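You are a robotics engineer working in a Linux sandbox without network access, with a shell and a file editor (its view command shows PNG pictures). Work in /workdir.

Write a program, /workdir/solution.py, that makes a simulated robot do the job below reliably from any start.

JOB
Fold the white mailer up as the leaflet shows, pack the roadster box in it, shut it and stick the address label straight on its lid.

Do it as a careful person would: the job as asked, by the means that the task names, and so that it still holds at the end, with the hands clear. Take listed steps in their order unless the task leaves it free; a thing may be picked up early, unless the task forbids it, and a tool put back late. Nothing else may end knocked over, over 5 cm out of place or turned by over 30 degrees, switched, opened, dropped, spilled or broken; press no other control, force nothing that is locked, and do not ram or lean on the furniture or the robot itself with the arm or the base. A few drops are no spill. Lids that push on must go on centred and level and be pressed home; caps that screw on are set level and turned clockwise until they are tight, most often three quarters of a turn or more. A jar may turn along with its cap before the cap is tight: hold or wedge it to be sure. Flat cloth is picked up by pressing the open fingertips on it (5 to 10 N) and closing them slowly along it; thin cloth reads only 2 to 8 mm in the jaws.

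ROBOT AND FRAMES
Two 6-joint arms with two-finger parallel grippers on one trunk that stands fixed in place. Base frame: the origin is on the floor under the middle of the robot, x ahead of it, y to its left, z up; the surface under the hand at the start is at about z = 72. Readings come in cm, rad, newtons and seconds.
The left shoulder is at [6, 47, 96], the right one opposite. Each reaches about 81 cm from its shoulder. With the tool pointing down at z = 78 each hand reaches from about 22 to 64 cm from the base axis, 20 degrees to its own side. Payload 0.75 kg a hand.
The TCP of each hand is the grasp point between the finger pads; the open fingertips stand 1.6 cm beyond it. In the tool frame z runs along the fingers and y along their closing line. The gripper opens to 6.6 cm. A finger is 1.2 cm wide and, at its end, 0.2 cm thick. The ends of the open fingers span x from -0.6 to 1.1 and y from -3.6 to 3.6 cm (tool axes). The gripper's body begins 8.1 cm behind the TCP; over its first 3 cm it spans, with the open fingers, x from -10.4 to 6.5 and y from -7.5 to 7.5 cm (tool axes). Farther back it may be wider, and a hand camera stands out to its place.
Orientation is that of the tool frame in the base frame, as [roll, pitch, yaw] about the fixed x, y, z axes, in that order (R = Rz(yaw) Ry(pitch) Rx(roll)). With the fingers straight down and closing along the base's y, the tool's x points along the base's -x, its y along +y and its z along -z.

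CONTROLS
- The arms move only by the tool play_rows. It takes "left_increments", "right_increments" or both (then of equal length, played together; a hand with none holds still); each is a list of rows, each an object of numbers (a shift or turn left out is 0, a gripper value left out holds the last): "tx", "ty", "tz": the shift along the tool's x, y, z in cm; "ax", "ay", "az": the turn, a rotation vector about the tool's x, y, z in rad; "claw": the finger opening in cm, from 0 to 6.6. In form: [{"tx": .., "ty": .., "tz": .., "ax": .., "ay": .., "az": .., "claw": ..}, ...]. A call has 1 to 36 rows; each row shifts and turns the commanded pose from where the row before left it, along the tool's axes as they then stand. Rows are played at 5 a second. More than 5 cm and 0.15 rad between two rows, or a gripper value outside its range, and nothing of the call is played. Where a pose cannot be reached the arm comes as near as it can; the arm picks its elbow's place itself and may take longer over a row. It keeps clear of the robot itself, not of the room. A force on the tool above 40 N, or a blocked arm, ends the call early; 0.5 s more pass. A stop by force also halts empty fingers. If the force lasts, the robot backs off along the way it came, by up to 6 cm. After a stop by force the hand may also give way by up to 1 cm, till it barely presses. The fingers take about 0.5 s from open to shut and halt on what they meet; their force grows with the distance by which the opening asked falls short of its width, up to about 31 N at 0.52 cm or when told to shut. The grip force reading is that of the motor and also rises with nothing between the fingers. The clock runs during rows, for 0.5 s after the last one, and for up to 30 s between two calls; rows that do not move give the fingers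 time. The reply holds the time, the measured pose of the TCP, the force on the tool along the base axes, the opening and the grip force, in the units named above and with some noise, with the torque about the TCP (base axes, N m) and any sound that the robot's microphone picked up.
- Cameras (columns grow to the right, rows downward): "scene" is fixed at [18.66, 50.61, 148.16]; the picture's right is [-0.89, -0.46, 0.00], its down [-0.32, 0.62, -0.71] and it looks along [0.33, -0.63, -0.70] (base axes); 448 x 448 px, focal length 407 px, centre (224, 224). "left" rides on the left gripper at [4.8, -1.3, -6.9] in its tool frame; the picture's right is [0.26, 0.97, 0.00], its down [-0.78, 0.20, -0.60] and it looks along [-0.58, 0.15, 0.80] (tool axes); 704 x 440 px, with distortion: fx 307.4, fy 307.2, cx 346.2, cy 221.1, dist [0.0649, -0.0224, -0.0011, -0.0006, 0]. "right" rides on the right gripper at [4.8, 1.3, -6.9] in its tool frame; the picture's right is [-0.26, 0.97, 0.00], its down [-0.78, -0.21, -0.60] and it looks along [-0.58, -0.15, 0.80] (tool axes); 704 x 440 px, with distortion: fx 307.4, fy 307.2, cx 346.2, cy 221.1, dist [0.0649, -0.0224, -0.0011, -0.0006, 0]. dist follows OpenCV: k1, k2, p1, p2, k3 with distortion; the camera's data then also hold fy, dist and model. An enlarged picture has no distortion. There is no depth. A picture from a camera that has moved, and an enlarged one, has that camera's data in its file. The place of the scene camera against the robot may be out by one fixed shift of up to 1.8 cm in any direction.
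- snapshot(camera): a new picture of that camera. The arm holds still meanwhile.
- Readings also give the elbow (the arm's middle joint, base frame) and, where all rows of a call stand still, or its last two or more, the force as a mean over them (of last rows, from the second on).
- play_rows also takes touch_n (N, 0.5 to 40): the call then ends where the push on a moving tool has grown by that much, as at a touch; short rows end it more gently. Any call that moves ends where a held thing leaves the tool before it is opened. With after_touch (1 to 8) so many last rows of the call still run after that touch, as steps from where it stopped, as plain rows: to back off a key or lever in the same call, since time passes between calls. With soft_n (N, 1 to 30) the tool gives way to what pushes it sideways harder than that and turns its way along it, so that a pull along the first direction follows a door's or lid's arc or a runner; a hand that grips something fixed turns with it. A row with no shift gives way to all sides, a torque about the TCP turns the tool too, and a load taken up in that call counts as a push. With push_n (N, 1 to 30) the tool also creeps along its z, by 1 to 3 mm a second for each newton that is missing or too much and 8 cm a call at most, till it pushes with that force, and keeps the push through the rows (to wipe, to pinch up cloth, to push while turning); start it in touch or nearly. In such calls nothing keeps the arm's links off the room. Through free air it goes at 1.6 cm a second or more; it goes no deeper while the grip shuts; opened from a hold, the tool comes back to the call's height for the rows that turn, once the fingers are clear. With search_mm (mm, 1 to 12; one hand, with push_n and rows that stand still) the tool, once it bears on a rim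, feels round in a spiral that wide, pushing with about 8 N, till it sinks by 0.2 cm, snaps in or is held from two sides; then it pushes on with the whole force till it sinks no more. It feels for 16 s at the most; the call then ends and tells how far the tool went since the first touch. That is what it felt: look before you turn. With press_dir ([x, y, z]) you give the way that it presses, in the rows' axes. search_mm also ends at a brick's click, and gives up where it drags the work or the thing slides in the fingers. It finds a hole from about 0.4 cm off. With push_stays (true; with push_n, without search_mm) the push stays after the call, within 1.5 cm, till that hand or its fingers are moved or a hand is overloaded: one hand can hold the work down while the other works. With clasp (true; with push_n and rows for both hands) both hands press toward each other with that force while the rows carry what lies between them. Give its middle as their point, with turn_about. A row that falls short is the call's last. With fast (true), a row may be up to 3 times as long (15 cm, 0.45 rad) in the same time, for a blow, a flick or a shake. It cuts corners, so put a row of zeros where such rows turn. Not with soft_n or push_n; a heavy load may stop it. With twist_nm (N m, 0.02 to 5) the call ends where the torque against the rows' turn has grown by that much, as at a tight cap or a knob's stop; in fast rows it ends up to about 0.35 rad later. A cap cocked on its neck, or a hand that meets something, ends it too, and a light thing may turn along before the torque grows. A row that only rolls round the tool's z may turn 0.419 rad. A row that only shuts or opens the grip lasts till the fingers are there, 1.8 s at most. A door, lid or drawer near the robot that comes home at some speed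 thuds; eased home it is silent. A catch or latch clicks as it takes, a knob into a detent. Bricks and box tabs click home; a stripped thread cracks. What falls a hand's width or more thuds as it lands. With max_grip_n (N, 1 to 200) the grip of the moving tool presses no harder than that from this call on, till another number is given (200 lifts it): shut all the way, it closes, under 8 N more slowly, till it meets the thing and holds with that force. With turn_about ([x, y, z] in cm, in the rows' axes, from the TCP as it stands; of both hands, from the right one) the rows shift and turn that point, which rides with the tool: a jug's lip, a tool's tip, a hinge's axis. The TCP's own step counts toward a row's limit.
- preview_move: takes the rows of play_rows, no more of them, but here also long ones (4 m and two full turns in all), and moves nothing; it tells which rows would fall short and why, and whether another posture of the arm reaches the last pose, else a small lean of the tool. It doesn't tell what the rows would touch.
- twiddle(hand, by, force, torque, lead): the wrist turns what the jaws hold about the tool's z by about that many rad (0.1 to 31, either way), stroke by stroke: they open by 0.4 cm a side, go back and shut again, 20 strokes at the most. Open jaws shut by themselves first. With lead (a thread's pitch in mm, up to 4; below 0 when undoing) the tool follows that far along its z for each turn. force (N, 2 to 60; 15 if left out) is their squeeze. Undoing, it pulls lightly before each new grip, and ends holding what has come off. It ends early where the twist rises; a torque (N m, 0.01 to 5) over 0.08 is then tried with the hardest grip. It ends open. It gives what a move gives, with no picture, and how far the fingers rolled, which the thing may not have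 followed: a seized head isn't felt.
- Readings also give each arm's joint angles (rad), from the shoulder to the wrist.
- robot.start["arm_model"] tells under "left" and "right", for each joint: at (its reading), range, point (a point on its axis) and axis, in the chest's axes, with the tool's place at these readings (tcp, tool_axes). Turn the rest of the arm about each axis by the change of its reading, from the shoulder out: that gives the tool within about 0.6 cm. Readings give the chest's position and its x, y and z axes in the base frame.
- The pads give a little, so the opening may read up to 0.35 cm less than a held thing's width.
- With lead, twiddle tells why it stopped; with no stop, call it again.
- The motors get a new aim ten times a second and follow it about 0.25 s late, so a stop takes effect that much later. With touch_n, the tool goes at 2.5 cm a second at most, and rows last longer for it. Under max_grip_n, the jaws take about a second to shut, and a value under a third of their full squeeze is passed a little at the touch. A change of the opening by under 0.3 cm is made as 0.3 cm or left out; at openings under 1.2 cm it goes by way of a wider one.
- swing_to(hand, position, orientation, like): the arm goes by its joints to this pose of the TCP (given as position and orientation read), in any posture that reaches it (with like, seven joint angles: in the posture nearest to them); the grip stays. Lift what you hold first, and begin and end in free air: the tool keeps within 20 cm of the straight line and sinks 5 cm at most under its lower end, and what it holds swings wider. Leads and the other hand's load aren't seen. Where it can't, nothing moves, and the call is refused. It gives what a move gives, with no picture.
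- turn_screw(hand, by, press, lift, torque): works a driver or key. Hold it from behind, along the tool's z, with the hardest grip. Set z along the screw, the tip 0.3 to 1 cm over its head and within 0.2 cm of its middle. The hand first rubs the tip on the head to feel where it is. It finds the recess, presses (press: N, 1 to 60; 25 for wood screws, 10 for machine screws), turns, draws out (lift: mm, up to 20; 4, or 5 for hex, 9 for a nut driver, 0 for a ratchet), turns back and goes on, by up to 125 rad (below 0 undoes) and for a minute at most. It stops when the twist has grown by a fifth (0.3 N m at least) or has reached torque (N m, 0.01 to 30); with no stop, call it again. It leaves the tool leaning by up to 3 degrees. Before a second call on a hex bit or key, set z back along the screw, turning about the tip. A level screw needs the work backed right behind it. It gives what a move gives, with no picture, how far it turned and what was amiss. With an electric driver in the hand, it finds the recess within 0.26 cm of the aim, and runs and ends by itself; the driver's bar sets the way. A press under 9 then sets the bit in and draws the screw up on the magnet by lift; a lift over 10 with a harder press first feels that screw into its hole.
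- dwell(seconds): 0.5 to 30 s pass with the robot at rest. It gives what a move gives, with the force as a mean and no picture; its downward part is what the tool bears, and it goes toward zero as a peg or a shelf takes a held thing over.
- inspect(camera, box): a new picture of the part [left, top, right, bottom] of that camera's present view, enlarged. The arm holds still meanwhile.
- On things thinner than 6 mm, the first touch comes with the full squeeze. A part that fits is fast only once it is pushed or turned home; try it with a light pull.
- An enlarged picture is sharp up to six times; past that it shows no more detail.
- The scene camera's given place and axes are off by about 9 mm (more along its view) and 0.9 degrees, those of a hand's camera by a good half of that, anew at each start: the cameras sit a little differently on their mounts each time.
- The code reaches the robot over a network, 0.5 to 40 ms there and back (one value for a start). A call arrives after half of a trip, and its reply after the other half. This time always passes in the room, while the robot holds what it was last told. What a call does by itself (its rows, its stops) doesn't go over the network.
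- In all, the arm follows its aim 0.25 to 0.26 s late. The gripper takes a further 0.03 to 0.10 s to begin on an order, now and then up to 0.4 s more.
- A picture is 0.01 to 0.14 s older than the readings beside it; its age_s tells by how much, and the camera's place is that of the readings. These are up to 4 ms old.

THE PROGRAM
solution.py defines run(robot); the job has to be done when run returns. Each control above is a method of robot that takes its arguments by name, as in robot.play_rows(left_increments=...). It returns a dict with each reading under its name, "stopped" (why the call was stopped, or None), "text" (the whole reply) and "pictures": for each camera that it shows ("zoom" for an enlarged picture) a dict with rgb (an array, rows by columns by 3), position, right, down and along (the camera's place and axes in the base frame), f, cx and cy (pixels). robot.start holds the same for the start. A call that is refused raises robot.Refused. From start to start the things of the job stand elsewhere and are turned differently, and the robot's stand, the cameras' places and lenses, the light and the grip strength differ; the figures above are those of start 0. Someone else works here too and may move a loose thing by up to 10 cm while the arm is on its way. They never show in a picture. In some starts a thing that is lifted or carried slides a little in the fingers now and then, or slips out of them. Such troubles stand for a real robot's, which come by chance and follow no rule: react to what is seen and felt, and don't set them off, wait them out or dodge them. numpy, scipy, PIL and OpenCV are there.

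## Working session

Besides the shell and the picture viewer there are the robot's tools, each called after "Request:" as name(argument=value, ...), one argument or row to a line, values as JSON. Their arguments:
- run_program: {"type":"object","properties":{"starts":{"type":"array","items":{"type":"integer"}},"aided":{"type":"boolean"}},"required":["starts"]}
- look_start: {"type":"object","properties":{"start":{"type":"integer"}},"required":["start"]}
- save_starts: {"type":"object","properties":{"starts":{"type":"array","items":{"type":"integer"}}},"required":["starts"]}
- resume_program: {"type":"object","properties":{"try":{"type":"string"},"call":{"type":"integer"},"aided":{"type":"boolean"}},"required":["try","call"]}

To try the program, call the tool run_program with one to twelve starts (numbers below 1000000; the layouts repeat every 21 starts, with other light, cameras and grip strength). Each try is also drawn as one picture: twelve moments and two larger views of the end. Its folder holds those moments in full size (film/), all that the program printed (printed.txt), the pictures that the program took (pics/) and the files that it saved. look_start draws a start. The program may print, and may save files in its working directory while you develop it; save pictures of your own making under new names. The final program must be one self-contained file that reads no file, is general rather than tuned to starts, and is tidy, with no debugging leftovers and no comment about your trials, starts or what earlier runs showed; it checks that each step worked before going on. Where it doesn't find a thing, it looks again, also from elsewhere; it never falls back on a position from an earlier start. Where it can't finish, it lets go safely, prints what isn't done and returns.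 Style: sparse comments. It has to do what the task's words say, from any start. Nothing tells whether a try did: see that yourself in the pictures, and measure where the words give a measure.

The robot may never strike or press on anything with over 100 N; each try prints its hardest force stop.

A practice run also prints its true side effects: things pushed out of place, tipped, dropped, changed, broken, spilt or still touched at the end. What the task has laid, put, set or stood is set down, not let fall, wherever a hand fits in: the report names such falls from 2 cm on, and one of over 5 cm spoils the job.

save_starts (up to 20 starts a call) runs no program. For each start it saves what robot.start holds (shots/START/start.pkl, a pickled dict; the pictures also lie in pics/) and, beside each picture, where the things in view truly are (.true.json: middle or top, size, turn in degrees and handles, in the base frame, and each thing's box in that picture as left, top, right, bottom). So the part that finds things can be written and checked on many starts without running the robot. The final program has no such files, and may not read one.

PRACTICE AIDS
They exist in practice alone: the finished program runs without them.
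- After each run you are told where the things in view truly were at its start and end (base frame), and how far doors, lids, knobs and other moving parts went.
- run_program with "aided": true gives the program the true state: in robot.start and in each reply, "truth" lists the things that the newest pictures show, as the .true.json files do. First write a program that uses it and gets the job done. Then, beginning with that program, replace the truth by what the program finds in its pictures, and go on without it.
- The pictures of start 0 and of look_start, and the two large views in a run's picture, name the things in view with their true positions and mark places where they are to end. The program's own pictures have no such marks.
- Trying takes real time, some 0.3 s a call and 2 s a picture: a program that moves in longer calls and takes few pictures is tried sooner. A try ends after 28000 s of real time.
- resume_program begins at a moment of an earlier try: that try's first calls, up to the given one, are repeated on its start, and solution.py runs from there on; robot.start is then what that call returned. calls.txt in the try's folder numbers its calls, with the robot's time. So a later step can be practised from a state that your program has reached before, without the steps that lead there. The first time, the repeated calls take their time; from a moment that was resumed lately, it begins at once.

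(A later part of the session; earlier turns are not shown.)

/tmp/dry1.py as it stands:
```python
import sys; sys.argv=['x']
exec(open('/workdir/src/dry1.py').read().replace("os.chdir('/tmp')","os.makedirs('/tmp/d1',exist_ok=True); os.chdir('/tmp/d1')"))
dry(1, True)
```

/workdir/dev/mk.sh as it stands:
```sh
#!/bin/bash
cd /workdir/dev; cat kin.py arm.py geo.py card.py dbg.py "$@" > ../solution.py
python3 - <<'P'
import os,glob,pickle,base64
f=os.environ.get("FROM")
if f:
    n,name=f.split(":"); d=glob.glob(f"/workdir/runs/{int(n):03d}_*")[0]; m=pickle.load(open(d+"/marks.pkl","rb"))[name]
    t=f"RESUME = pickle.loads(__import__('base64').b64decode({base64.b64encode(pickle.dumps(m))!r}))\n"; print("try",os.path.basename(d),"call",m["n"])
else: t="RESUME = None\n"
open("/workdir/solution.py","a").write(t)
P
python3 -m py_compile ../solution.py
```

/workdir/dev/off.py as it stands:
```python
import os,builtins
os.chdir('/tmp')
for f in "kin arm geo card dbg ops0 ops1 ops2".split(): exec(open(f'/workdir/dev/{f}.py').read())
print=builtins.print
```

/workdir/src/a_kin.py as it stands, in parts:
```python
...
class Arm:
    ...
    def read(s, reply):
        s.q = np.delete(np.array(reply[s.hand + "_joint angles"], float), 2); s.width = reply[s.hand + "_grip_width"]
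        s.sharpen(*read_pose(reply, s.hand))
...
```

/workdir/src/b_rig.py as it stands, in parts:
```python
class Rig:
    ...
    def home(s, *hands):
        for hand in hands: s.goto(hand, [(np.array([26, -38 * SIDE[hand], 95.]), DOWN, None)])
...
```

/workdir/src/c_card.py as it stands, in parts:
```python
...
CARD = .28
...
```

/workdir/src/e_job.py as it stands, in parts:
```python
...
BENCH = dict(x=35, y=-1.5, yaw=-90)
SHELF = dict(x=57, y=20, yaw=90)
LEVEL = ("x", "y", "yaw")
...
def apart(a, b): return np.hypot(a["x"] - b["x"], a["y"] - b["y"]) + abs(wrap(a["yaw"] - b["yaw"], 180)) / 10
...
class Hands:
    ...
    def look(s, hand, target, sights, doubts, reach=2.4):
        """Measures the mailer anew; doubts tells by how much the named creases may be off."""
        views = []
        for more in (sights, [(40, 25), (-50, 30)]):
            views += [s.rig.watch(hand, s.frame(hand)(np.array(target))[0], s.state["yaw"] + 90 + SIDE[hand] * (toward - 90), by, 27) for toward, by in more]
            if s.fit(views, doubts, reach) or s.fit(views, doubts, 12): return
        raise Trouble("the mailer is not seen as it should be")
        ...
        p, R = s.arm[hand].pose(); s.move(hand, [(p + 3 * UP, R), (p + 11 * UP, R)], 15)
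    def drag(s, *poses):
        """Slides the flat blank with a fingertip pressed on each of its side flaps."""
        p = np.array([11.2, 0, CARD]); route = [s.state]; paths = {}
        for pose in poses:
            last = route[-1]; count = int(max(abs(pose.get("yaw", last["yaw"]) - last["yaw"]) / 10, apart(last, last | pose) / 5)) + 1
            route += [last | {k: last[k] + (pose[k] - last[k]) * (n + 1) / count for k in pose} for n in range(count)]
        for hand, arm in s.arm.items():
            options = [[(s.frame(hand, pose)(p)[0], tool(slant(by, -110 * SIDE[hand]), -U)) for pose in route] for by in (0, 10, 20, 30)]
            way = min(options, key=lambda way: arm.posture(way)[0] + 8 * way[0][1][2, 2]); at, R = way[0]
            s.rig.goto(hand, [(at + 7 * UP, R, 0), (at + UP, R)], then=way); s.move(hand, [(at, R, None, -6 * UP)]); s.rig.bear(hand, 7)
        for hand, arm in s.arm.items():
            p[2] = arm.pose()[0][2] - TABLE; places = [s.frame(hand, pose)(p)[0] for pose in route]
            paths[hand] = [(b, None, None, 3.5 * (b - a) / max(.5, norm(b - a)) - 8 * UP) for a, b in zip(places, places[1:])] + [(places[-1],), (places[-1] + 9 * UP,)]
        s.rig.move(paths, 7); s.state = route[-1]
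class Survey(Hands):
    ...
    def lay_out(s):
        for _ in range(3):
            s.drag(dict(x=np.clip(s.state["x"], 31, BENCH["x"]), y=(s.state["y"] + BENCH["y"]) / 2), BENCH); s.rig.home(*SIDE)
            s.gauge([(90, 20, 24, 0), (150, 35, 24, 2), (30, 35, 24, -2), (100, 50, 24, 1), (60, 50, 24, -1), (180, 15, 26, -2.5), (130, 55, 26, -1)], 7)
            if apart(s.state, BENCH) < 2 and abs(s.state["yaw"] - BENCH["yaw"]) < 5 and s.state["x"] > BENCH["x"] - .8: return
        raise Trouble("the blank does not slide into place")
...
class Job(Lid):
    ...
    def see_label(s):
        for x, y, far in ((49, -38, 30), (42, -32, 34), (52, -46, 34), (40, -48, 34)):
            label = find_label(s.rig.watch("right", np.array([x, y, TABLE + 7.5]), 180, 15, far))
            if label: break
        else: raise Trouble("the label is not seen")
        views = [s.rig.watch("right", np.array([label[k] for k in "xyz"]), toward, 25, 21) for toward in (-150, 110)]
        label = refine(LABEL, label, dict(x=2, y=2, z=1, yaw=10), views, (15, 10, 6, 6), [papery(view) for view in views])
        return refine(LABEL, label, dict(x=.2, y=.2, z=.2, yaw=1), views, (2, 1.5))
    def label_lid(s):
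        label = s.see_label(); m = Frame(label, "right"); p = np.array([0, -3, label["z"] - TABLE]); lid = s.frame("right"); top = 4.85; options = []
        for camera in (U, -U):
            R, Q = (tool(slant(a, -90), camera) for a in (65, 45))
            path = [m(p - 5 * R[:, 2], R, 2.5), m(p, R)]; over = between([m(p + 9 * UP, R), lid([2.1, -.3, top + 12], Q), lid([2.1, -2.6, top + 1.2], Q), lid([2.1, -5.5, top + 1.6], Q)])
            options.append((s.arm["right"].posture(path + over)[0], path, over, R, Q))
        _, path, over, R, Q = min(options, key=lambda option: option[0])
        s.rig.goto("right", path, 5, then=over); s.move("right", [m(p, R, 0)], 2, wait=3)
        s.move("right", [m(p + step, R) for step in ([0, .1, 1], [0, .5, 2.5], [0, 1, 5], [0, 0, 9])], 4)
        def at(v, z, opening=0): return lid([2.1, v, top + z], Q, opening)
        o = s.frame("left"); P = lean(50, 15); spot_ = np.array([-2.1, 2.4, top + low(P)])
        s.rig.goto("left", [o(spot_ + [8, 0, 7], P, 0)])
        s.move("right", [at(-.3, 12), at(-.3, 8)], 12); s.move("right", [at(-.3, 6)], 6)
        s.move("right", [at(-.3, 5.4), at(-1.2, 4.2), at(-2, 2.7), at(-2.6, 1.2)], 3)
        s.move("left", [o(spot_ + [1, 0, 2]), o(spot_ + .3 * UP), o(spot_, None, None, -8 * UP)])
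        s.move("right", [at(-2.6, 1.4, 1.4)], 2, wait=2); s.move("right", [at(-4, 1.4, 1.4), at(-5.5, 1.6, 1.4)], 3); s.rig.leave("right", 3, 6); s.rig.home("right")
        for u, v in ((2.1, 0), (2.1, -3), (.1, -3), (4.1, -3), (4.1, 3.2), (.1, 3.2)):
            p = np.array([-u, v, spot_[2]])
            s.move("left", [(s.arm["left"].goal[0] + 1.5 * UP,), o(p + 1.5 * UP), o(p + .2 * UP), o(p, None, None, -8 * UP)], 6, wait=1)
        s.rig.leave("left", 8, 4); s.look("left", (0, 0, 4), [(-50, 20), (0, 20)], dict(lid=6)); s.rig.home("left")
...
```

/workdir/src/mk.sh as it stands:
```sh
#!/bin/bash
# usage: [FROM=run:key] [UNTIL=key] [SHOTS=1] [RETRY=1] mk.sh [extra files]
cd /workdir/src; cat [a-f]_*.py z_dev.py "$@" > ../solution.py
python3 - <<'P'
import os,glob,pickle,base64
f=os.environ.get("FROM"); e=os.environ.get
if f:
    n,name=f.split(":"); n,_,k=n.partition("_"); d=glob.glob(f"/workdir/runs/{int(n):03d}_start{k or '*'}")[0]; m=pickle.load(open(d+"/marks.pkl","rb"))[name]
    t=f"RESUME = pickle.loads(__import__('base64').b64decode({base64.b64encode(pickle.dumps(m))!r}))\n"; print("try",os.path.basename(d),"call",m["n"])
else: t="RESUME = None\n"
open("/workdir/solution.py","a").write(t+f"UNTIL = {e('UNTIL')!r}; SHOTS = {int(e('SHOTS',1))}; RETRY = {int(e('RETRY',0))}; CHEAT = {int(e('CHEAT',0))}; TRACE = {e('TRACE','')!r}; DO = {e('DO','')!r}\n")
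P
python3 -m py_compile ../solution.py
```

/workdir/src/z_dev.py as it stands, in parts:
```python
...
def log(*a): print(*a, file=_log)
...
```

```bash
cd /workdir/src; sed -n 1,45p d_see.py | cut -c1-260; echo ...; sed -n 108,258p d_see.py
```

```text
"#Seeing"
DIRECTIONS = 12
class View:
    """A hand camera's picture with its place, what the robot hides in it, and its edges by direction."""
    def __init__(s, rig, hand, picture):
        s.arm = rig.arm[hand]; s.q = s.arm.q; s.lens = picture; s.eye, s.axes = s.arm.camera(s.q)
        s.rgb = picture["rgb"].astype(np.float32); hidden = np.zeros(s.rgb.shape[:2], np.uint8); other = rig.arm[OTHER[hand]]
        for part in s.arm.parts(s.q, s.arm.width)[:2] + other.parts(other.q, other.width):
            part = part[(part - s.eye) @ s.axes[:, 2] > 1.5]
            if len(part): cv2.fillConvexPoly(hidden, cv2.convexHull(np.int32(s.project(part))), 1)
        hidden[:1] = hidden[-1:] = hidden[:, :1] = hidden[:, -1:] = 1
        s.free = cv2.distanceTransform(1 - hidden, cv2.DIST_L2, 3) > 7
        light = cv2.GaussianBlur(np.log(s.rgb + 15), (0, 0), .7); light = 2 * light - light.mean(2, keepdims=True)
        x, y = np.meshgrid(*[np.arange(-5., 6)] * 2); edges = []; mean = np.full((1, 3), 1 / 3)
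        for a in np.arange(DIRECTIONS) * 180 / DIRECTIONS:
            line = np.exp(-(x * cos(a) + y * sin(a)) ** 2 / .5 - (y * cos(a) - x * sin(a)) ** 2 / 18); line[line < .05] = 0
            smooth = cv2.filter2D(light, -1, line / line.sum()); sobel = np.outer([1, 2, 1], [-1, 0, 1]) / 8
            across, along = [cv2.sqrt(cv2.transform(cv2.filter2D(smooth, -1, sobel * cos(b) + sobel.T * sin(b)) ** 2, mean)) for b in (a, a + 90)]
            edge = np.maximum(0, across - along / 2); edges.append(np.maximum(0, edge - .6 * cv2.blur(edge, (13, 13))))
        s.edges = np.array(edges); s.supports = {}
    def project(s, points):
        d = (points - s.eye) @ s.axes; depth = np.maximum(d[..., 2], .5); x, y = d[..., 0] / depth, d[..., 1] / depth
        k1, k2, p1, p2, _ = s.lens["dist"]; r2 = np.minimum(x * x + y * y, 2); k = 1 + k1 * r2 + k2 * r2 * r2
        x, y = x * k + 2 * p1 * x * y + p2 * (r2 + 2 * x * x), y * k + p1 * (r2 + 2 * y * y) + 2 * p2 * x * y
        return np.clip(np.stack([s.lens["f"] * x + s.lens["cx"], s.lens["fy"] * y + s.lens["cy"]], -1) - .5, -9000, 9000)
    def pixel(s, at): return np.clip(np.rint(at[..., 1]).astype(int), 0, s.free.shape[0] - 1), np.clip(np.rint(at[..., 0]).astype(int), 0, s.free.shape[1] - 1)
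    def trace(s, points, tangents):
        """Where bits of edge lie in the picture, their normals, direction bins and lengths in pixels."""
        at = s.project(points); step = s.project(points + tangents / 2) - s.project(points - tangents / 2); length = norm(step) + 1e-9
        bins = np.rint(np.arctan2(step[..., 0], -step[..., 1]) / np.pi * DIRECTIONS).astype(int) % DIRECTIONS
        return at, step[..., ::-1] * [-1, 1] / length[..., None], bins, np.minimum(length, 8) * s.free[s.pixel(at)]
    def support(s, slack):
        """How much more of an edge there is within so many pixels than chance would give."""
        if slack not in s.supports:
            disc = cv2.getStructuringElement(cv2.MORPH_ELLIPSE, (2 * slack + 1,) * 2)
            near = [cv2.GaussianBlur(cv2.dilate(e ** 2 / (e ** 2 + .025 ** 2), disc), (0, 0), .4 + slack / 2) for e in s.edges]
            s.supports[slack] = np.array([n - .25 - .5 * cv2.blur(n, (41, 41)) for n in near])
        return s.supports[slack]
    def snap(s, points, tangents, weights, reach):
        """The likeliest edge across each bit of edge: its place, the normal and a weight."""
        at, normals, bins, lengths = s.trace(points, tangents); offsets = np.arange(-2 * reach, 2 * reach + .1, .5); each = np.arange(len(at))
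        line = at[:, None] + offsets[:, None] * normals[:, None]
        found = map_coordinates(s.edges, [bins[:, None] + 0 * offsets, line[..., 1], line[..., 0]], order=1) * s.free[s.pixel(line)]
        before, here, after = found[:, :-2], found[:, 1:-1], found[:, 2:]
...
def evidence(shape, state, views, slack=1):
    """The length of the shape's edges that the pictures bear out, less what they don't, and the whole length in view."""
    points, tangents = shape.edges(state); total = whole = 0
    for view in views:
        at, _, bins, lengths = view.trace(points, tangents); lengths = lengths * shape.shown(state, view.eye)
        total += lengths @ view.support(slack)[(bins, *view.pixel(at))]; whole += lengths.sum()
    return total, whole
def slide_over(shape, state, views, reach, turn, step, slack):
    """The place and yaw near the state's that the pictures bear out best."""
    shifts = grid(*[np.arange(-reach, reach + .01, step)] * 2, [0]); weights = [shape.shown(state, view.eye) for view in views]; best = -np.inf, state
    for yaw in state["yaw"] + np.linspace(-turn, turn, 2 * int(turn / step / 5) + 1):
        points, tangents = shape.edges(state | dict(yaw=yaw)); total = 0
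        for view, weight in zip(views, weights):
            some = np.flatnonzero(weight)[::2]; _, _, bins, lengths = view.trace(points[some], tangents[some])
            pixel = view.pixel(view.project(points[some] + shifts[:, None]))
            total = total + (view.support(slack)[(bins, *pixel)] * view.free[pixel]) @ (weight[some] * np.where(lengths > 0, lengths, 4))
        x, y, _ = shifts[total.argmax()]
        if total.max() > best[0]: best = total.max(), state | dict(x=state["x"] + x, y=state["y"] + y, yaw=yaw)
    return best[1]
def refine(shape, state, doubts, views, reaches=(4, 3, 2, 1.5, 1.5), masks=None):
    """Fits the named parts of a state to the edges nearby, or to the borders of masks; doubts tells how far off each may be."""
    names = list(doubts); scale = np.array(list(doubts.values()), float); first = np.array([state[name] for name in names]); state = dict(state)
    for reach in reaches:
        points, tangents = shape.edges(state); nudged = np.array([shape.edges(state | {name: state[name] + .01 * doubts[name]})[0] for name in names]); terms = []
        for k, view in enumerate(views):
            weights = shape.shown(state, view.eye); live = weights > 0; at = view.project(points[live])
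            goal, normals, weights = view.border(masks[k], points[live], tangents[live], reach) if masks else view.snap(points[live], tangents[live], weights[live], reach)
            terms.append((((view.project(nudged[:, live]) - at) * normals).sum(2).T / .01, ((goal - at) * normals).sum(1), weights))
        slopes, misses, weights = map(np.concatenate, zip(*terms)); off = ([state[name] for name in names] - first) / scale; step = 0 * off
        for _ in range(4):
            trust = weights / (1 + (2 * (misses - slopes @ step) / reach) ** 2) / 4
            step = np.linalg.solve(slopes.T * trust @ slopes + np.eye(len(names)), slopes.T @ (trust * misses) - off)
        state.update(zip(names, first + (off + step) * scale))
    return state
def scan(state, name, span, views):
    """The angle of one crease that the pictures bear out best."""
    angles = state[name] + np.arange(-span, span + .1, 3)
    return state | {name: max(angles, key=lambda a: evidence(MAILER, state | {name: a}, views, 2)[0] - .1 * abs(a - state[name]))}
def fit_mailer(state, views, doubts, reach):
    """The state that the pictures show, and the share of its edges that they bear out."""
    if reach > 4: state = slide_over(MAILER, state, views, reach, 40, 1, 7)
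    if reach: state = slide_over(MAILER, state, views, min(reach, 2.4), 3 * min(reach, 2.4), .3, 2)
    for name, doubt in doubts.items():
        if doubt > 4: state = scan(state, name, 2 * doubt, views)
    state = refine(MAILER, state, dict(x=.5, y=.5, yaw=2) | dict.fromkeys(CREASES, 2) | {name: 5 for name in doubts}, views)
    total, whole = evidence(MAILER, state, views)
    return state, total / max(whole, 300)
def best_match(score, xs, ys, patches, yaws):
    """Where weighted outlines fit a score map best, as the share of a perfect fit and the pose."""
    step = xs[1] - xs[0]; half = int(max(norm(np.array(outline)).max() + rim for outline, rim, _ in patches) / step) + 1; best = -1, None
    for yaw in yaws:
        pattern = np.zeros((2 * half + 1,) * 2, np.float32)
        for outline, rim, weight in patches:
            corners = [np.int32(np.rint(((np.array(outline) @ rz(yaw)[:2, :2].T)[:, ::-1] / step + half) * 16))]
            cv2.fillPoly(pattern, corners, weight, shift=4)
            if rim: cv2.polylines(pattern, corners, True, weight, int(2 * rim / step), shift=4)
        fit = cv2.filter2D(score, -1, pattern, borderType=cv2.BORDER_CONSTANT) / np.abs(pattern).sum(); i, j = np.unravel_index(fit.argmax(), fit.shape)
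        if fit[i, j] > best[0]: best = fit[i, j], dict(x=xs[i], y=ys[j], yaw=yaw)
    return best
FLAT = dict.fromkeys(CREASES, 0.)
def find_blank(view):
    xs, ys = np.arange(8, 68, .4), np.arange(-55, 45, .4); outlines = [panel[3] for panel in PANELS.values()]
    patches = [(outline, 2.5, -2) for outline in outlines] + [(outline, 0, 1) for outline in outlines]
    share, pose = best_match(view.flatten(view.paleness(), TABLE, xs, ys), xs, ys, patches, range(-180, 180, 4))
    return FLAT | pose if share > .25 else None
def sight_blank(view, state):
    """Moves the view's camera to where it sees the flat blank as it does; gives that place in the blank's axes, or None."""
    points, tangents = MAILER.edges(state); live = MAILER.shown(state, view.eye) > .9; points, tangents = points[live], tangents[live]; pale = view.paleness()
    def misses(change):
        view.eye, view.axes = eye + change[:3], rot(change[3:]) @ axes
        return ((view.project(points) - goal) * normals).sum(1)
    for reach in (50, 50, 35, 25, 15, 10, 4, 3, 2, 1.5, 1.5):
        goal, normals, weights = view.border(pale, points, tangents, reach) if reach > 5 else view.snap(points, tangents, 1, reach)
        eye, axes = view.eye, view.axes; change = np.zeros(6)
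        first = misses(change); slopes = np.column_stack([(misses(nudge) - first) / 1e-4 for nudge in 1e-4 * np.eye(6)])
        for _ in range(5):
            trust = weights / (1 + (3 * (first + slopes @ change) / reach) ** 2); certainty = slopes.T * trust @ slopes + np.diag([1, 1, 1, 900, 900, 900]) * reach
            change = -np.linalg.solve(certainty, slopes.T @ (trust * first))
        good = (np.abs(misses(change)) < 1.2) & (weights > .1)
    if good.sum() < max(70, .6 * (view.trace(points, tangents)[3] > 0).sum()): return None
    Z = rz(state["yaw"]); both = np.kron(np.eye(2), Z)
    spread = both.T @ np.linalg.inv(certainty) @ both * 2 + np.diag([.05, .05, .05, .002, .002, .002]) ** 2
    return view.arm, view.q, Z.T @ (view.eye - [state["x"], state["y"], TABLE]), Z.T @ view.axes, np.linalg.inv(np.linalg.cholesky(spread))
ERROR_SIZES = np.r_[np.radians([2, 2, 2, 4, 3, 3]), [.6] * 3, np.radians([.6] * 3), [.35] * 3, np.radians([.6] * 3)]
def calibrate(arms, layouts):
    """Fits the arms' errors and the blank's poses to the sightings; layouts pairs each pose with those made of it."""
    def misses(x):
        for arm, errors in zip(arms, x[:36].reshape(2, 18)): arm.errors = errors * ERROR_SIZES
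        out = [x[:36] / 2]
        for (px, py, yaw), (_, sightings) in zip(x[36:].reshape(-1, 3), layouts):
            for arm, q, eye, axes, whiten in sightings:
                p, R = arm.camera(q); miss = whiten @ np.r_[rz(-yaw) @ (p - [px, py, TABLE]) - eye, cv2.Rodrigues(rz(-yaw) @ R @ axes.T)[0][:, 0]]
                out.append(miss / (1 + miss @ miss / 30) ** .25)
        return np.concatenate(out)
    x = np.concatenate([arm.errors / ERROR_SIZES for arm in arms] + [[state[k] for k in ("x", "y", "yaw")] for state, _ in layouts])
    x = least_squares(misses, x, ftol=1e-5).x; left = misses(x)[36:]
    for pose, (state, _) in zip(x[36:].reshape(-1, 3), layouts): state.update(zip(("x", "y", "yaw"), pose))
    for arm in arms: arm.goal = arm.pose(arm.wanted)
    return norm(left.reshape(-1, 6))
class Cuboid:
    """The outline of a box whose state holds x, y, yaw and the height z of its middle."""
    def __init__(s, size):
        s.half = np.array(size) / 2; bits = []
        for axis, side in grid([0, 1, 2], [-1, 1]):
            axes = np.roll(np.eye(3), -axis - 1, 0) * [[1], [side], [side]]; a, b, c = np.abs(axes) @ s.half
            if not a * b: continue
            points, along = outline_bits([(-a, -b), (a, -b), (a, b), (-a, b)], .25)
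            bits.append(np.stack([points + c * UP, along, 0 * along + UP, np.cross(unit(along), UP)]) @ axes)
        s.points, s.along, s.faces, s.beside = np.concatenate(bits, 1)
    def frame(s, state): return rz(state["yaw"]) @ rx(state.get("pitch", 0)) @ ry(state.get("roll", 0)), np.array([state[k] for k in "xyz"])
    def edges(s, state):
        R, t = s.frame(state)
        return s.points @ R.T + t, s.along @ R.T
    def shown(s, state, eye):
        R, t = s.frame(state); toward = R.T @ (eye - t) - s.points
        return 1. * ((toward * s.faces).sum(1) > 0) * (((toward * s.beside).sum(1) < 0) | (s.half[2] == 0))
    def overlap(s, state, view, mask):
        """How well the outline and a mask agree, from 0 to 1."""
        inside = cv2.fillConvexPoly(np.zeros(mask.shape, np.uint8), cv2.convexHull(np.int32(view.project(s.edges(state)[0]))), 1)
        around = (cv2.dilate(inside, np.ones((17, 17))) > 0) & view.free; inside = inside > 0; mask = mask > 0
        return (inside & mask & around).sum() / max(1, ((inside | mask) & around).sum(), .7 * inside.sum())
BOX, BOX_TOP, LABEL = Cuboid([10, 4.4, 3.4]), Cuboid([10, 4.4, 0]), Cuboid([6, 8, 0])
def rectangle(u, v, far=None): return [(-u, -v), (u, -v), (u, far or v), (-u, far or v)]
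def filled(mask, gap):
    mask = cv2.morphologyEx(np.uint8(mask), cv2.MORPH_CLOSE, cv2.getStructuringElement(cv2.MORPH_ELLIPSE, (gap, gap)))
    for contour in cv2.findContours(mask, cv2.RETR_LIST, cv2.CHAIN_APPROX_SIMPLE)[0]:
        if cv2.contourArea(contour, True) > 0 and cv2.contourArea(contour) < 900: cv2.drawContours(mask, [contour], 0, 1, -1)
    return mask
def gaudy(view):
    """1 where a pixel has the box's yellow, red or blue, and -1 elsewhere."""
    red, green, blue = cv2.split(cv2.GaussianBlur(view.rgb, (0, 0), .8) + 2)
    return view.free * (2. * filled(((blue < .33 * red) | (green < .5 * red) | (blue > 1.5 * red + 5)) & (green < 1.05 * np.maximum(red, blue)), 5) - 1)
def find_box(view, floor=TABLE):
    """The box's sides show their colours in some lights only, so its top alone is tried too."""
    xs, ys = np.arange(15, 68, .4), np.arange(-30, 52, .4); mask = gaudy(view); fits = []
    _, pose = best_match(view.flatten(mask, floor + 3.4, xs, ys), xs, ys, [(rectangle(6, 3.4), 1.5, -.5), (rectangle(6, 3.4), 0, 0), (rectangle(5, 2.2), 0, 1)], range(0, 180, 10))
    for shape in (BOX, BOX_TOP):
        state = refine(shape, pose | dict(z=floor + 3.4 - shape.half[2]), dict(x=2, y=2, yaw=20), [view], (25, 20, 12, 8, 6), [mask])
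        fits.append((shape.overlap(state, view, mask), state))
    share, state = max(fits, key=lambda fit: fit[0])
    return state if share > .7 else None
def papery(view):
    """1 where a pixel has the label's white, print included, -1 where the feeder's dark grey, and -0.4 elsewhere."""
    red, _, blue = cv2.split(cv2.GaussianBlur(view.rgb, (0, 0), .7) + 2); bright = np.percentile(red[view.free], 85)
    tint = np.percentile((blue / red)[view.free & (red > .5 * bright)], 15)
    return view.free * np.where(filled((blue > 1.22 * tint * red) & (red > .55 * bright), 7), 1, np.where(red < .5 * bright, -1, -.4))
def find_label(view, z=TABLE + 7.5):
    xs, ys = np.arange(20, 72, .3), np.arange(-66, -10, .3); mask = papery(view)
    _, pose = best_match(view.flatten(mask, z, xs, ys), xs, ys, [(rectangle(4.8, 1.8, 9), 0, -1), (rectangle(3, 4), .6, -.5), (rectangle(3, 4), 0, 1)], range(-180, 180, 6))
    state = refine(LABEL, pose | dict(z=z), dict(x=2, y=2, yaw=15), [view], (15, 10, 8, 6), [mask])
    return state if LABEL.overlap(state, view, mask) > .75 else None
```

```bash
cd /workdir/src; python3 - <<'P'
s=open("e_job.py").read()
s=s.replace('''    def drag(s, *poses):
        """Slides the flat blank with a fingertip pressed on each of its side flaps."""
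        p = np.array([11.2, 0, CARD]); route''','''    def drag(s, u, top, leans, *poses):
        """Slides the mailer with a fingertip of each hand pressed on it."""
        p = np.array([u, 0, top]); route''')
s=s.replace("for pose in route] for by in (0, 10, 20, 30)]","for pose in route] for by in leans]")
s=s.replace('s.drag(dict(x=np.clip','s.drag(11.2, CARD, (0, 10, 20, 30), dict(x=np.clip')
s=s.replace('''        label = s.see_label(); m =''','''        if apart(s.state, DESK) > 2:
            s.drag(6, 4.85, (25, 35), DESK); s.rig.home("right"); s.look("left", (0, 0, 4), [(-50, 40), (0, 20)], dict(lid=4)); s.rig.home("left")
        label = s.see_label(); m =''')
s=s.replace('SHELF = dict','DESK = dict(x=40.5, y=-1, yaw=-90)\nSHELF = dict')
open("e_job.py","w").write(s)
P
cat dall.sh; cat dry1.py; CHEAT=1 ./mk.sh; ./dall.sh "label_lid\|STOP\|==\ end" 0 3 2>&1 | tail -20
```

```text
#!/bin/bash
# dall.sh filter n...
f=$1; shift
for n in "$@"; do echo "import sys; sys.argv=['x']
exec(open('/workdir/src/dry1.py').read().replace(\"os.chdir('/tmp')\",\"os.makedirs('/tmp/d$n',exist_ok=True); os.chdir('/tmp/d$n')\"))
dry($n, True)" > /tmp/dry$n.py; done
printf "%s\n" "$@" | xargs -P2 -I{} sh -c 'FAST=1 OMP_NUM_THREADS=1 python3 /tmp/dry{}.py > /tmp/dry{}.txt 2>&1'
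for n in "$@"; do echo $n $(grep -E "$f|STOP|Error" /tmp/dry$n.txt); done
exec(open('/workdir/src/off.py').read()); exec(open('/workdir/src/dry.py').read())
os.chdir('/tmp')
def dry(n, quiet=False, only=None, state=None):
    G={}; exec(open('/workdir/solution.py').read(),G); G['STIFFNESS']=1e6; G['SHOTS']=0; G['Arm'].lag=lambda s,q,run: np.zeros(6); G['CHEAT']=0
    f=Fake(n); J=G['Job']; i0=J.__init__
    def init(s,r):
        i0(s,r); f.job=s
        if state: s.rig.home(*SIDE); s.state.update(state); f.state.update(state); s.box=f.box=dict(G['SHELF']); s.rig.height=21*(state.get('lid',0)<80 and state.get('back',0)>30); f.stats={}
    J.__init__=init
    def wrapm(name, before=None, after=None):
        g=getattr(J,name)
        def h(s,*a,**k):
            old=f.tag; f.tag=name
            if before: before(s,*a)
            out=g(s,*a,**k); f.tag=old
            if after: after(s,*a)
            return out
        h.__name__=name; setattr(J,name,h)
    for n_ in 'pry_ear lever_wall hold_back hold_side fold_ear sweep roll hold_flap fold_wing see_box see_label hold_base gauge'.split(): wrapm(n_)
    wrapm('drag', None, lambda s,*a: f.state.update(s.state))
    wrapm('look', lambda s,*a: f.state.update(s.state))
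    wrapm('take_box', lambda s,*a: setattr(f,'pinch',4.2), lambda s,*a: setattr(f,'pinch',.25))
    if os.environ.get('FAST'): G['fit_mailer']=lambda state,*a: (state,1)
    def staged(step):
        def g(s):
            f.tag=step.__name__; step(s); f.report(step.__name__)
            if step.__name__=='clear_box': f.box=dict(s.box)
        g.__name__=step.__name__; return g
    G['STEPS']=[(a,staged(b)) for a,b in G['STEPS'] if not only or b.__name__ in only]
    G['run'](f); t=open('log.txt').read(); print(t if not quiet else [l for l in t.split('\n') if 'STOPPED' in l] or '')
TRAY=dict(front=90,back=88,lid=-6,**{f'{h} {k}':90 for h in SIDE for k in ('front ear','back ear','outer','top','inner')})

def part(n, only, **state): dry(n, True, only, dict(x=34.5, y=-1.5, yaw=-90) | state)
if __name__=='__main__':
    for n in sys.argv[1:]: dry(int(n), os.environ.get('FAST')) if n.isdigit() else eval(n)
grep: warning: stray \ before white space
0 ["STOPPED roll:843 < g:1026 < h:15 < side:852 < left_side:855 < g:26 < <lambda>:1077 Trouble('the left wall did not click home')"]
grep: warning: stray \ before white space
3 ["STOPPED roll:843 < g:1026 < h:15 < side:852 < left_side:855 < g:26 < <lambda>:1077 Trouble('the left wall did not click home')"]
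```

```bash
cd /workdir/src; grep -n "text" dry.py | cut -c1-200; sed -i 's/text=""/text="click"/; s/text='"''"'/text="click"/' dry.py; grep -n "text" dry.py | cut -c1-200; ./dall.sh "label|drag|wing|shut" 0 2>&1 | tail -20
```

```text
23:        s.calls += 1; r = dict(t=s.t, stopped=None, text='')
59:        s.calls += 1; return dict(text='', stopped=None, pictures={camera: lens | dict(rgb=im, position=v.eye, **dict(zip(('right', 'down', 'along'), v.axes.T)))})
60:    def inspect(s, camera, box): return dict(text='', stopped=None, pictures=dict(zoom=dict(rgb=np.zeros((50, 50, 3), np.uint8))))
23:        s.calls += 1; r = dict(t=s.t, stopped=None, text="click")
59:        s.calls += 1; return dict(text="click", stopped=None, pictures={camera: lens | dict(rgb=im, position=v.eye, **dict(zip(('right', 'down', 'along'), v.axes.T)))})
60:    def inspect(s, camera, box): return dict(text="click", stopped=None, pictures=dict(zoom=dict(rgb=np.zeros((50, 50, 3), np.uint8))))
0 left_side: calls 291 pics 32 t 478 {'r:bodyz': (0.5, 'sweep'), 'r:card': (0.8, 'sweep'), 'l:bodyz': (0.9, 'sweep'), 'l:lim': (0.5, 'look'), 'l:card': (0.7, 'sweep'), 'l:swingcard': (1.6, 'roll')} right_side: calls 382 pics 38 t 618 {'arms': (1.2, 'roll'), 'r:stand': (0.7, 'fold_ear'), 'r:bodyz': (0.9, 'sweep'), 'r:lim': (0.8, 'look'), 'r:card': (0.3, 'sweep'), 'r:swingcard': (2.3, 'roll')} left_wing: calls 448 pics 46 t 708 {} right_wing: calls 495 pics 50 t 769 {'l:stand': (0.4, 'right_wing')} shut: calls 527 pics 54 t 816 {'l:swingcard': (1.7, 'shut'), 'r:swingcard': (2.3, 'shut')} label_lid: calls 587 pics 61 t 908 {'l:card': (1.0, 'label_lid'), 'r:feeder': (1.4, 'label_lid')}
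```

```bash
cd /workdir/src; CHEAT=1 ./mk.sh; cat > /workdir/src/sm.sh <<'E'
#!/bin/bash
# sm.sh run : one line per start
for d in /workdir/runs/$1*_start*; do echo "$(basename $d): $(grep '^== ' $d/log.txt | tail -1) $(grep STOPPED $d/log.txt | sed 's/ < g:[0-9]*//g; s/ < <lambda>:[0-9]*//; s/move:[0-9]* < //g' | cut -c1-230)"; done
E
chmod +x sm.sh
```

```text
(no output)
```

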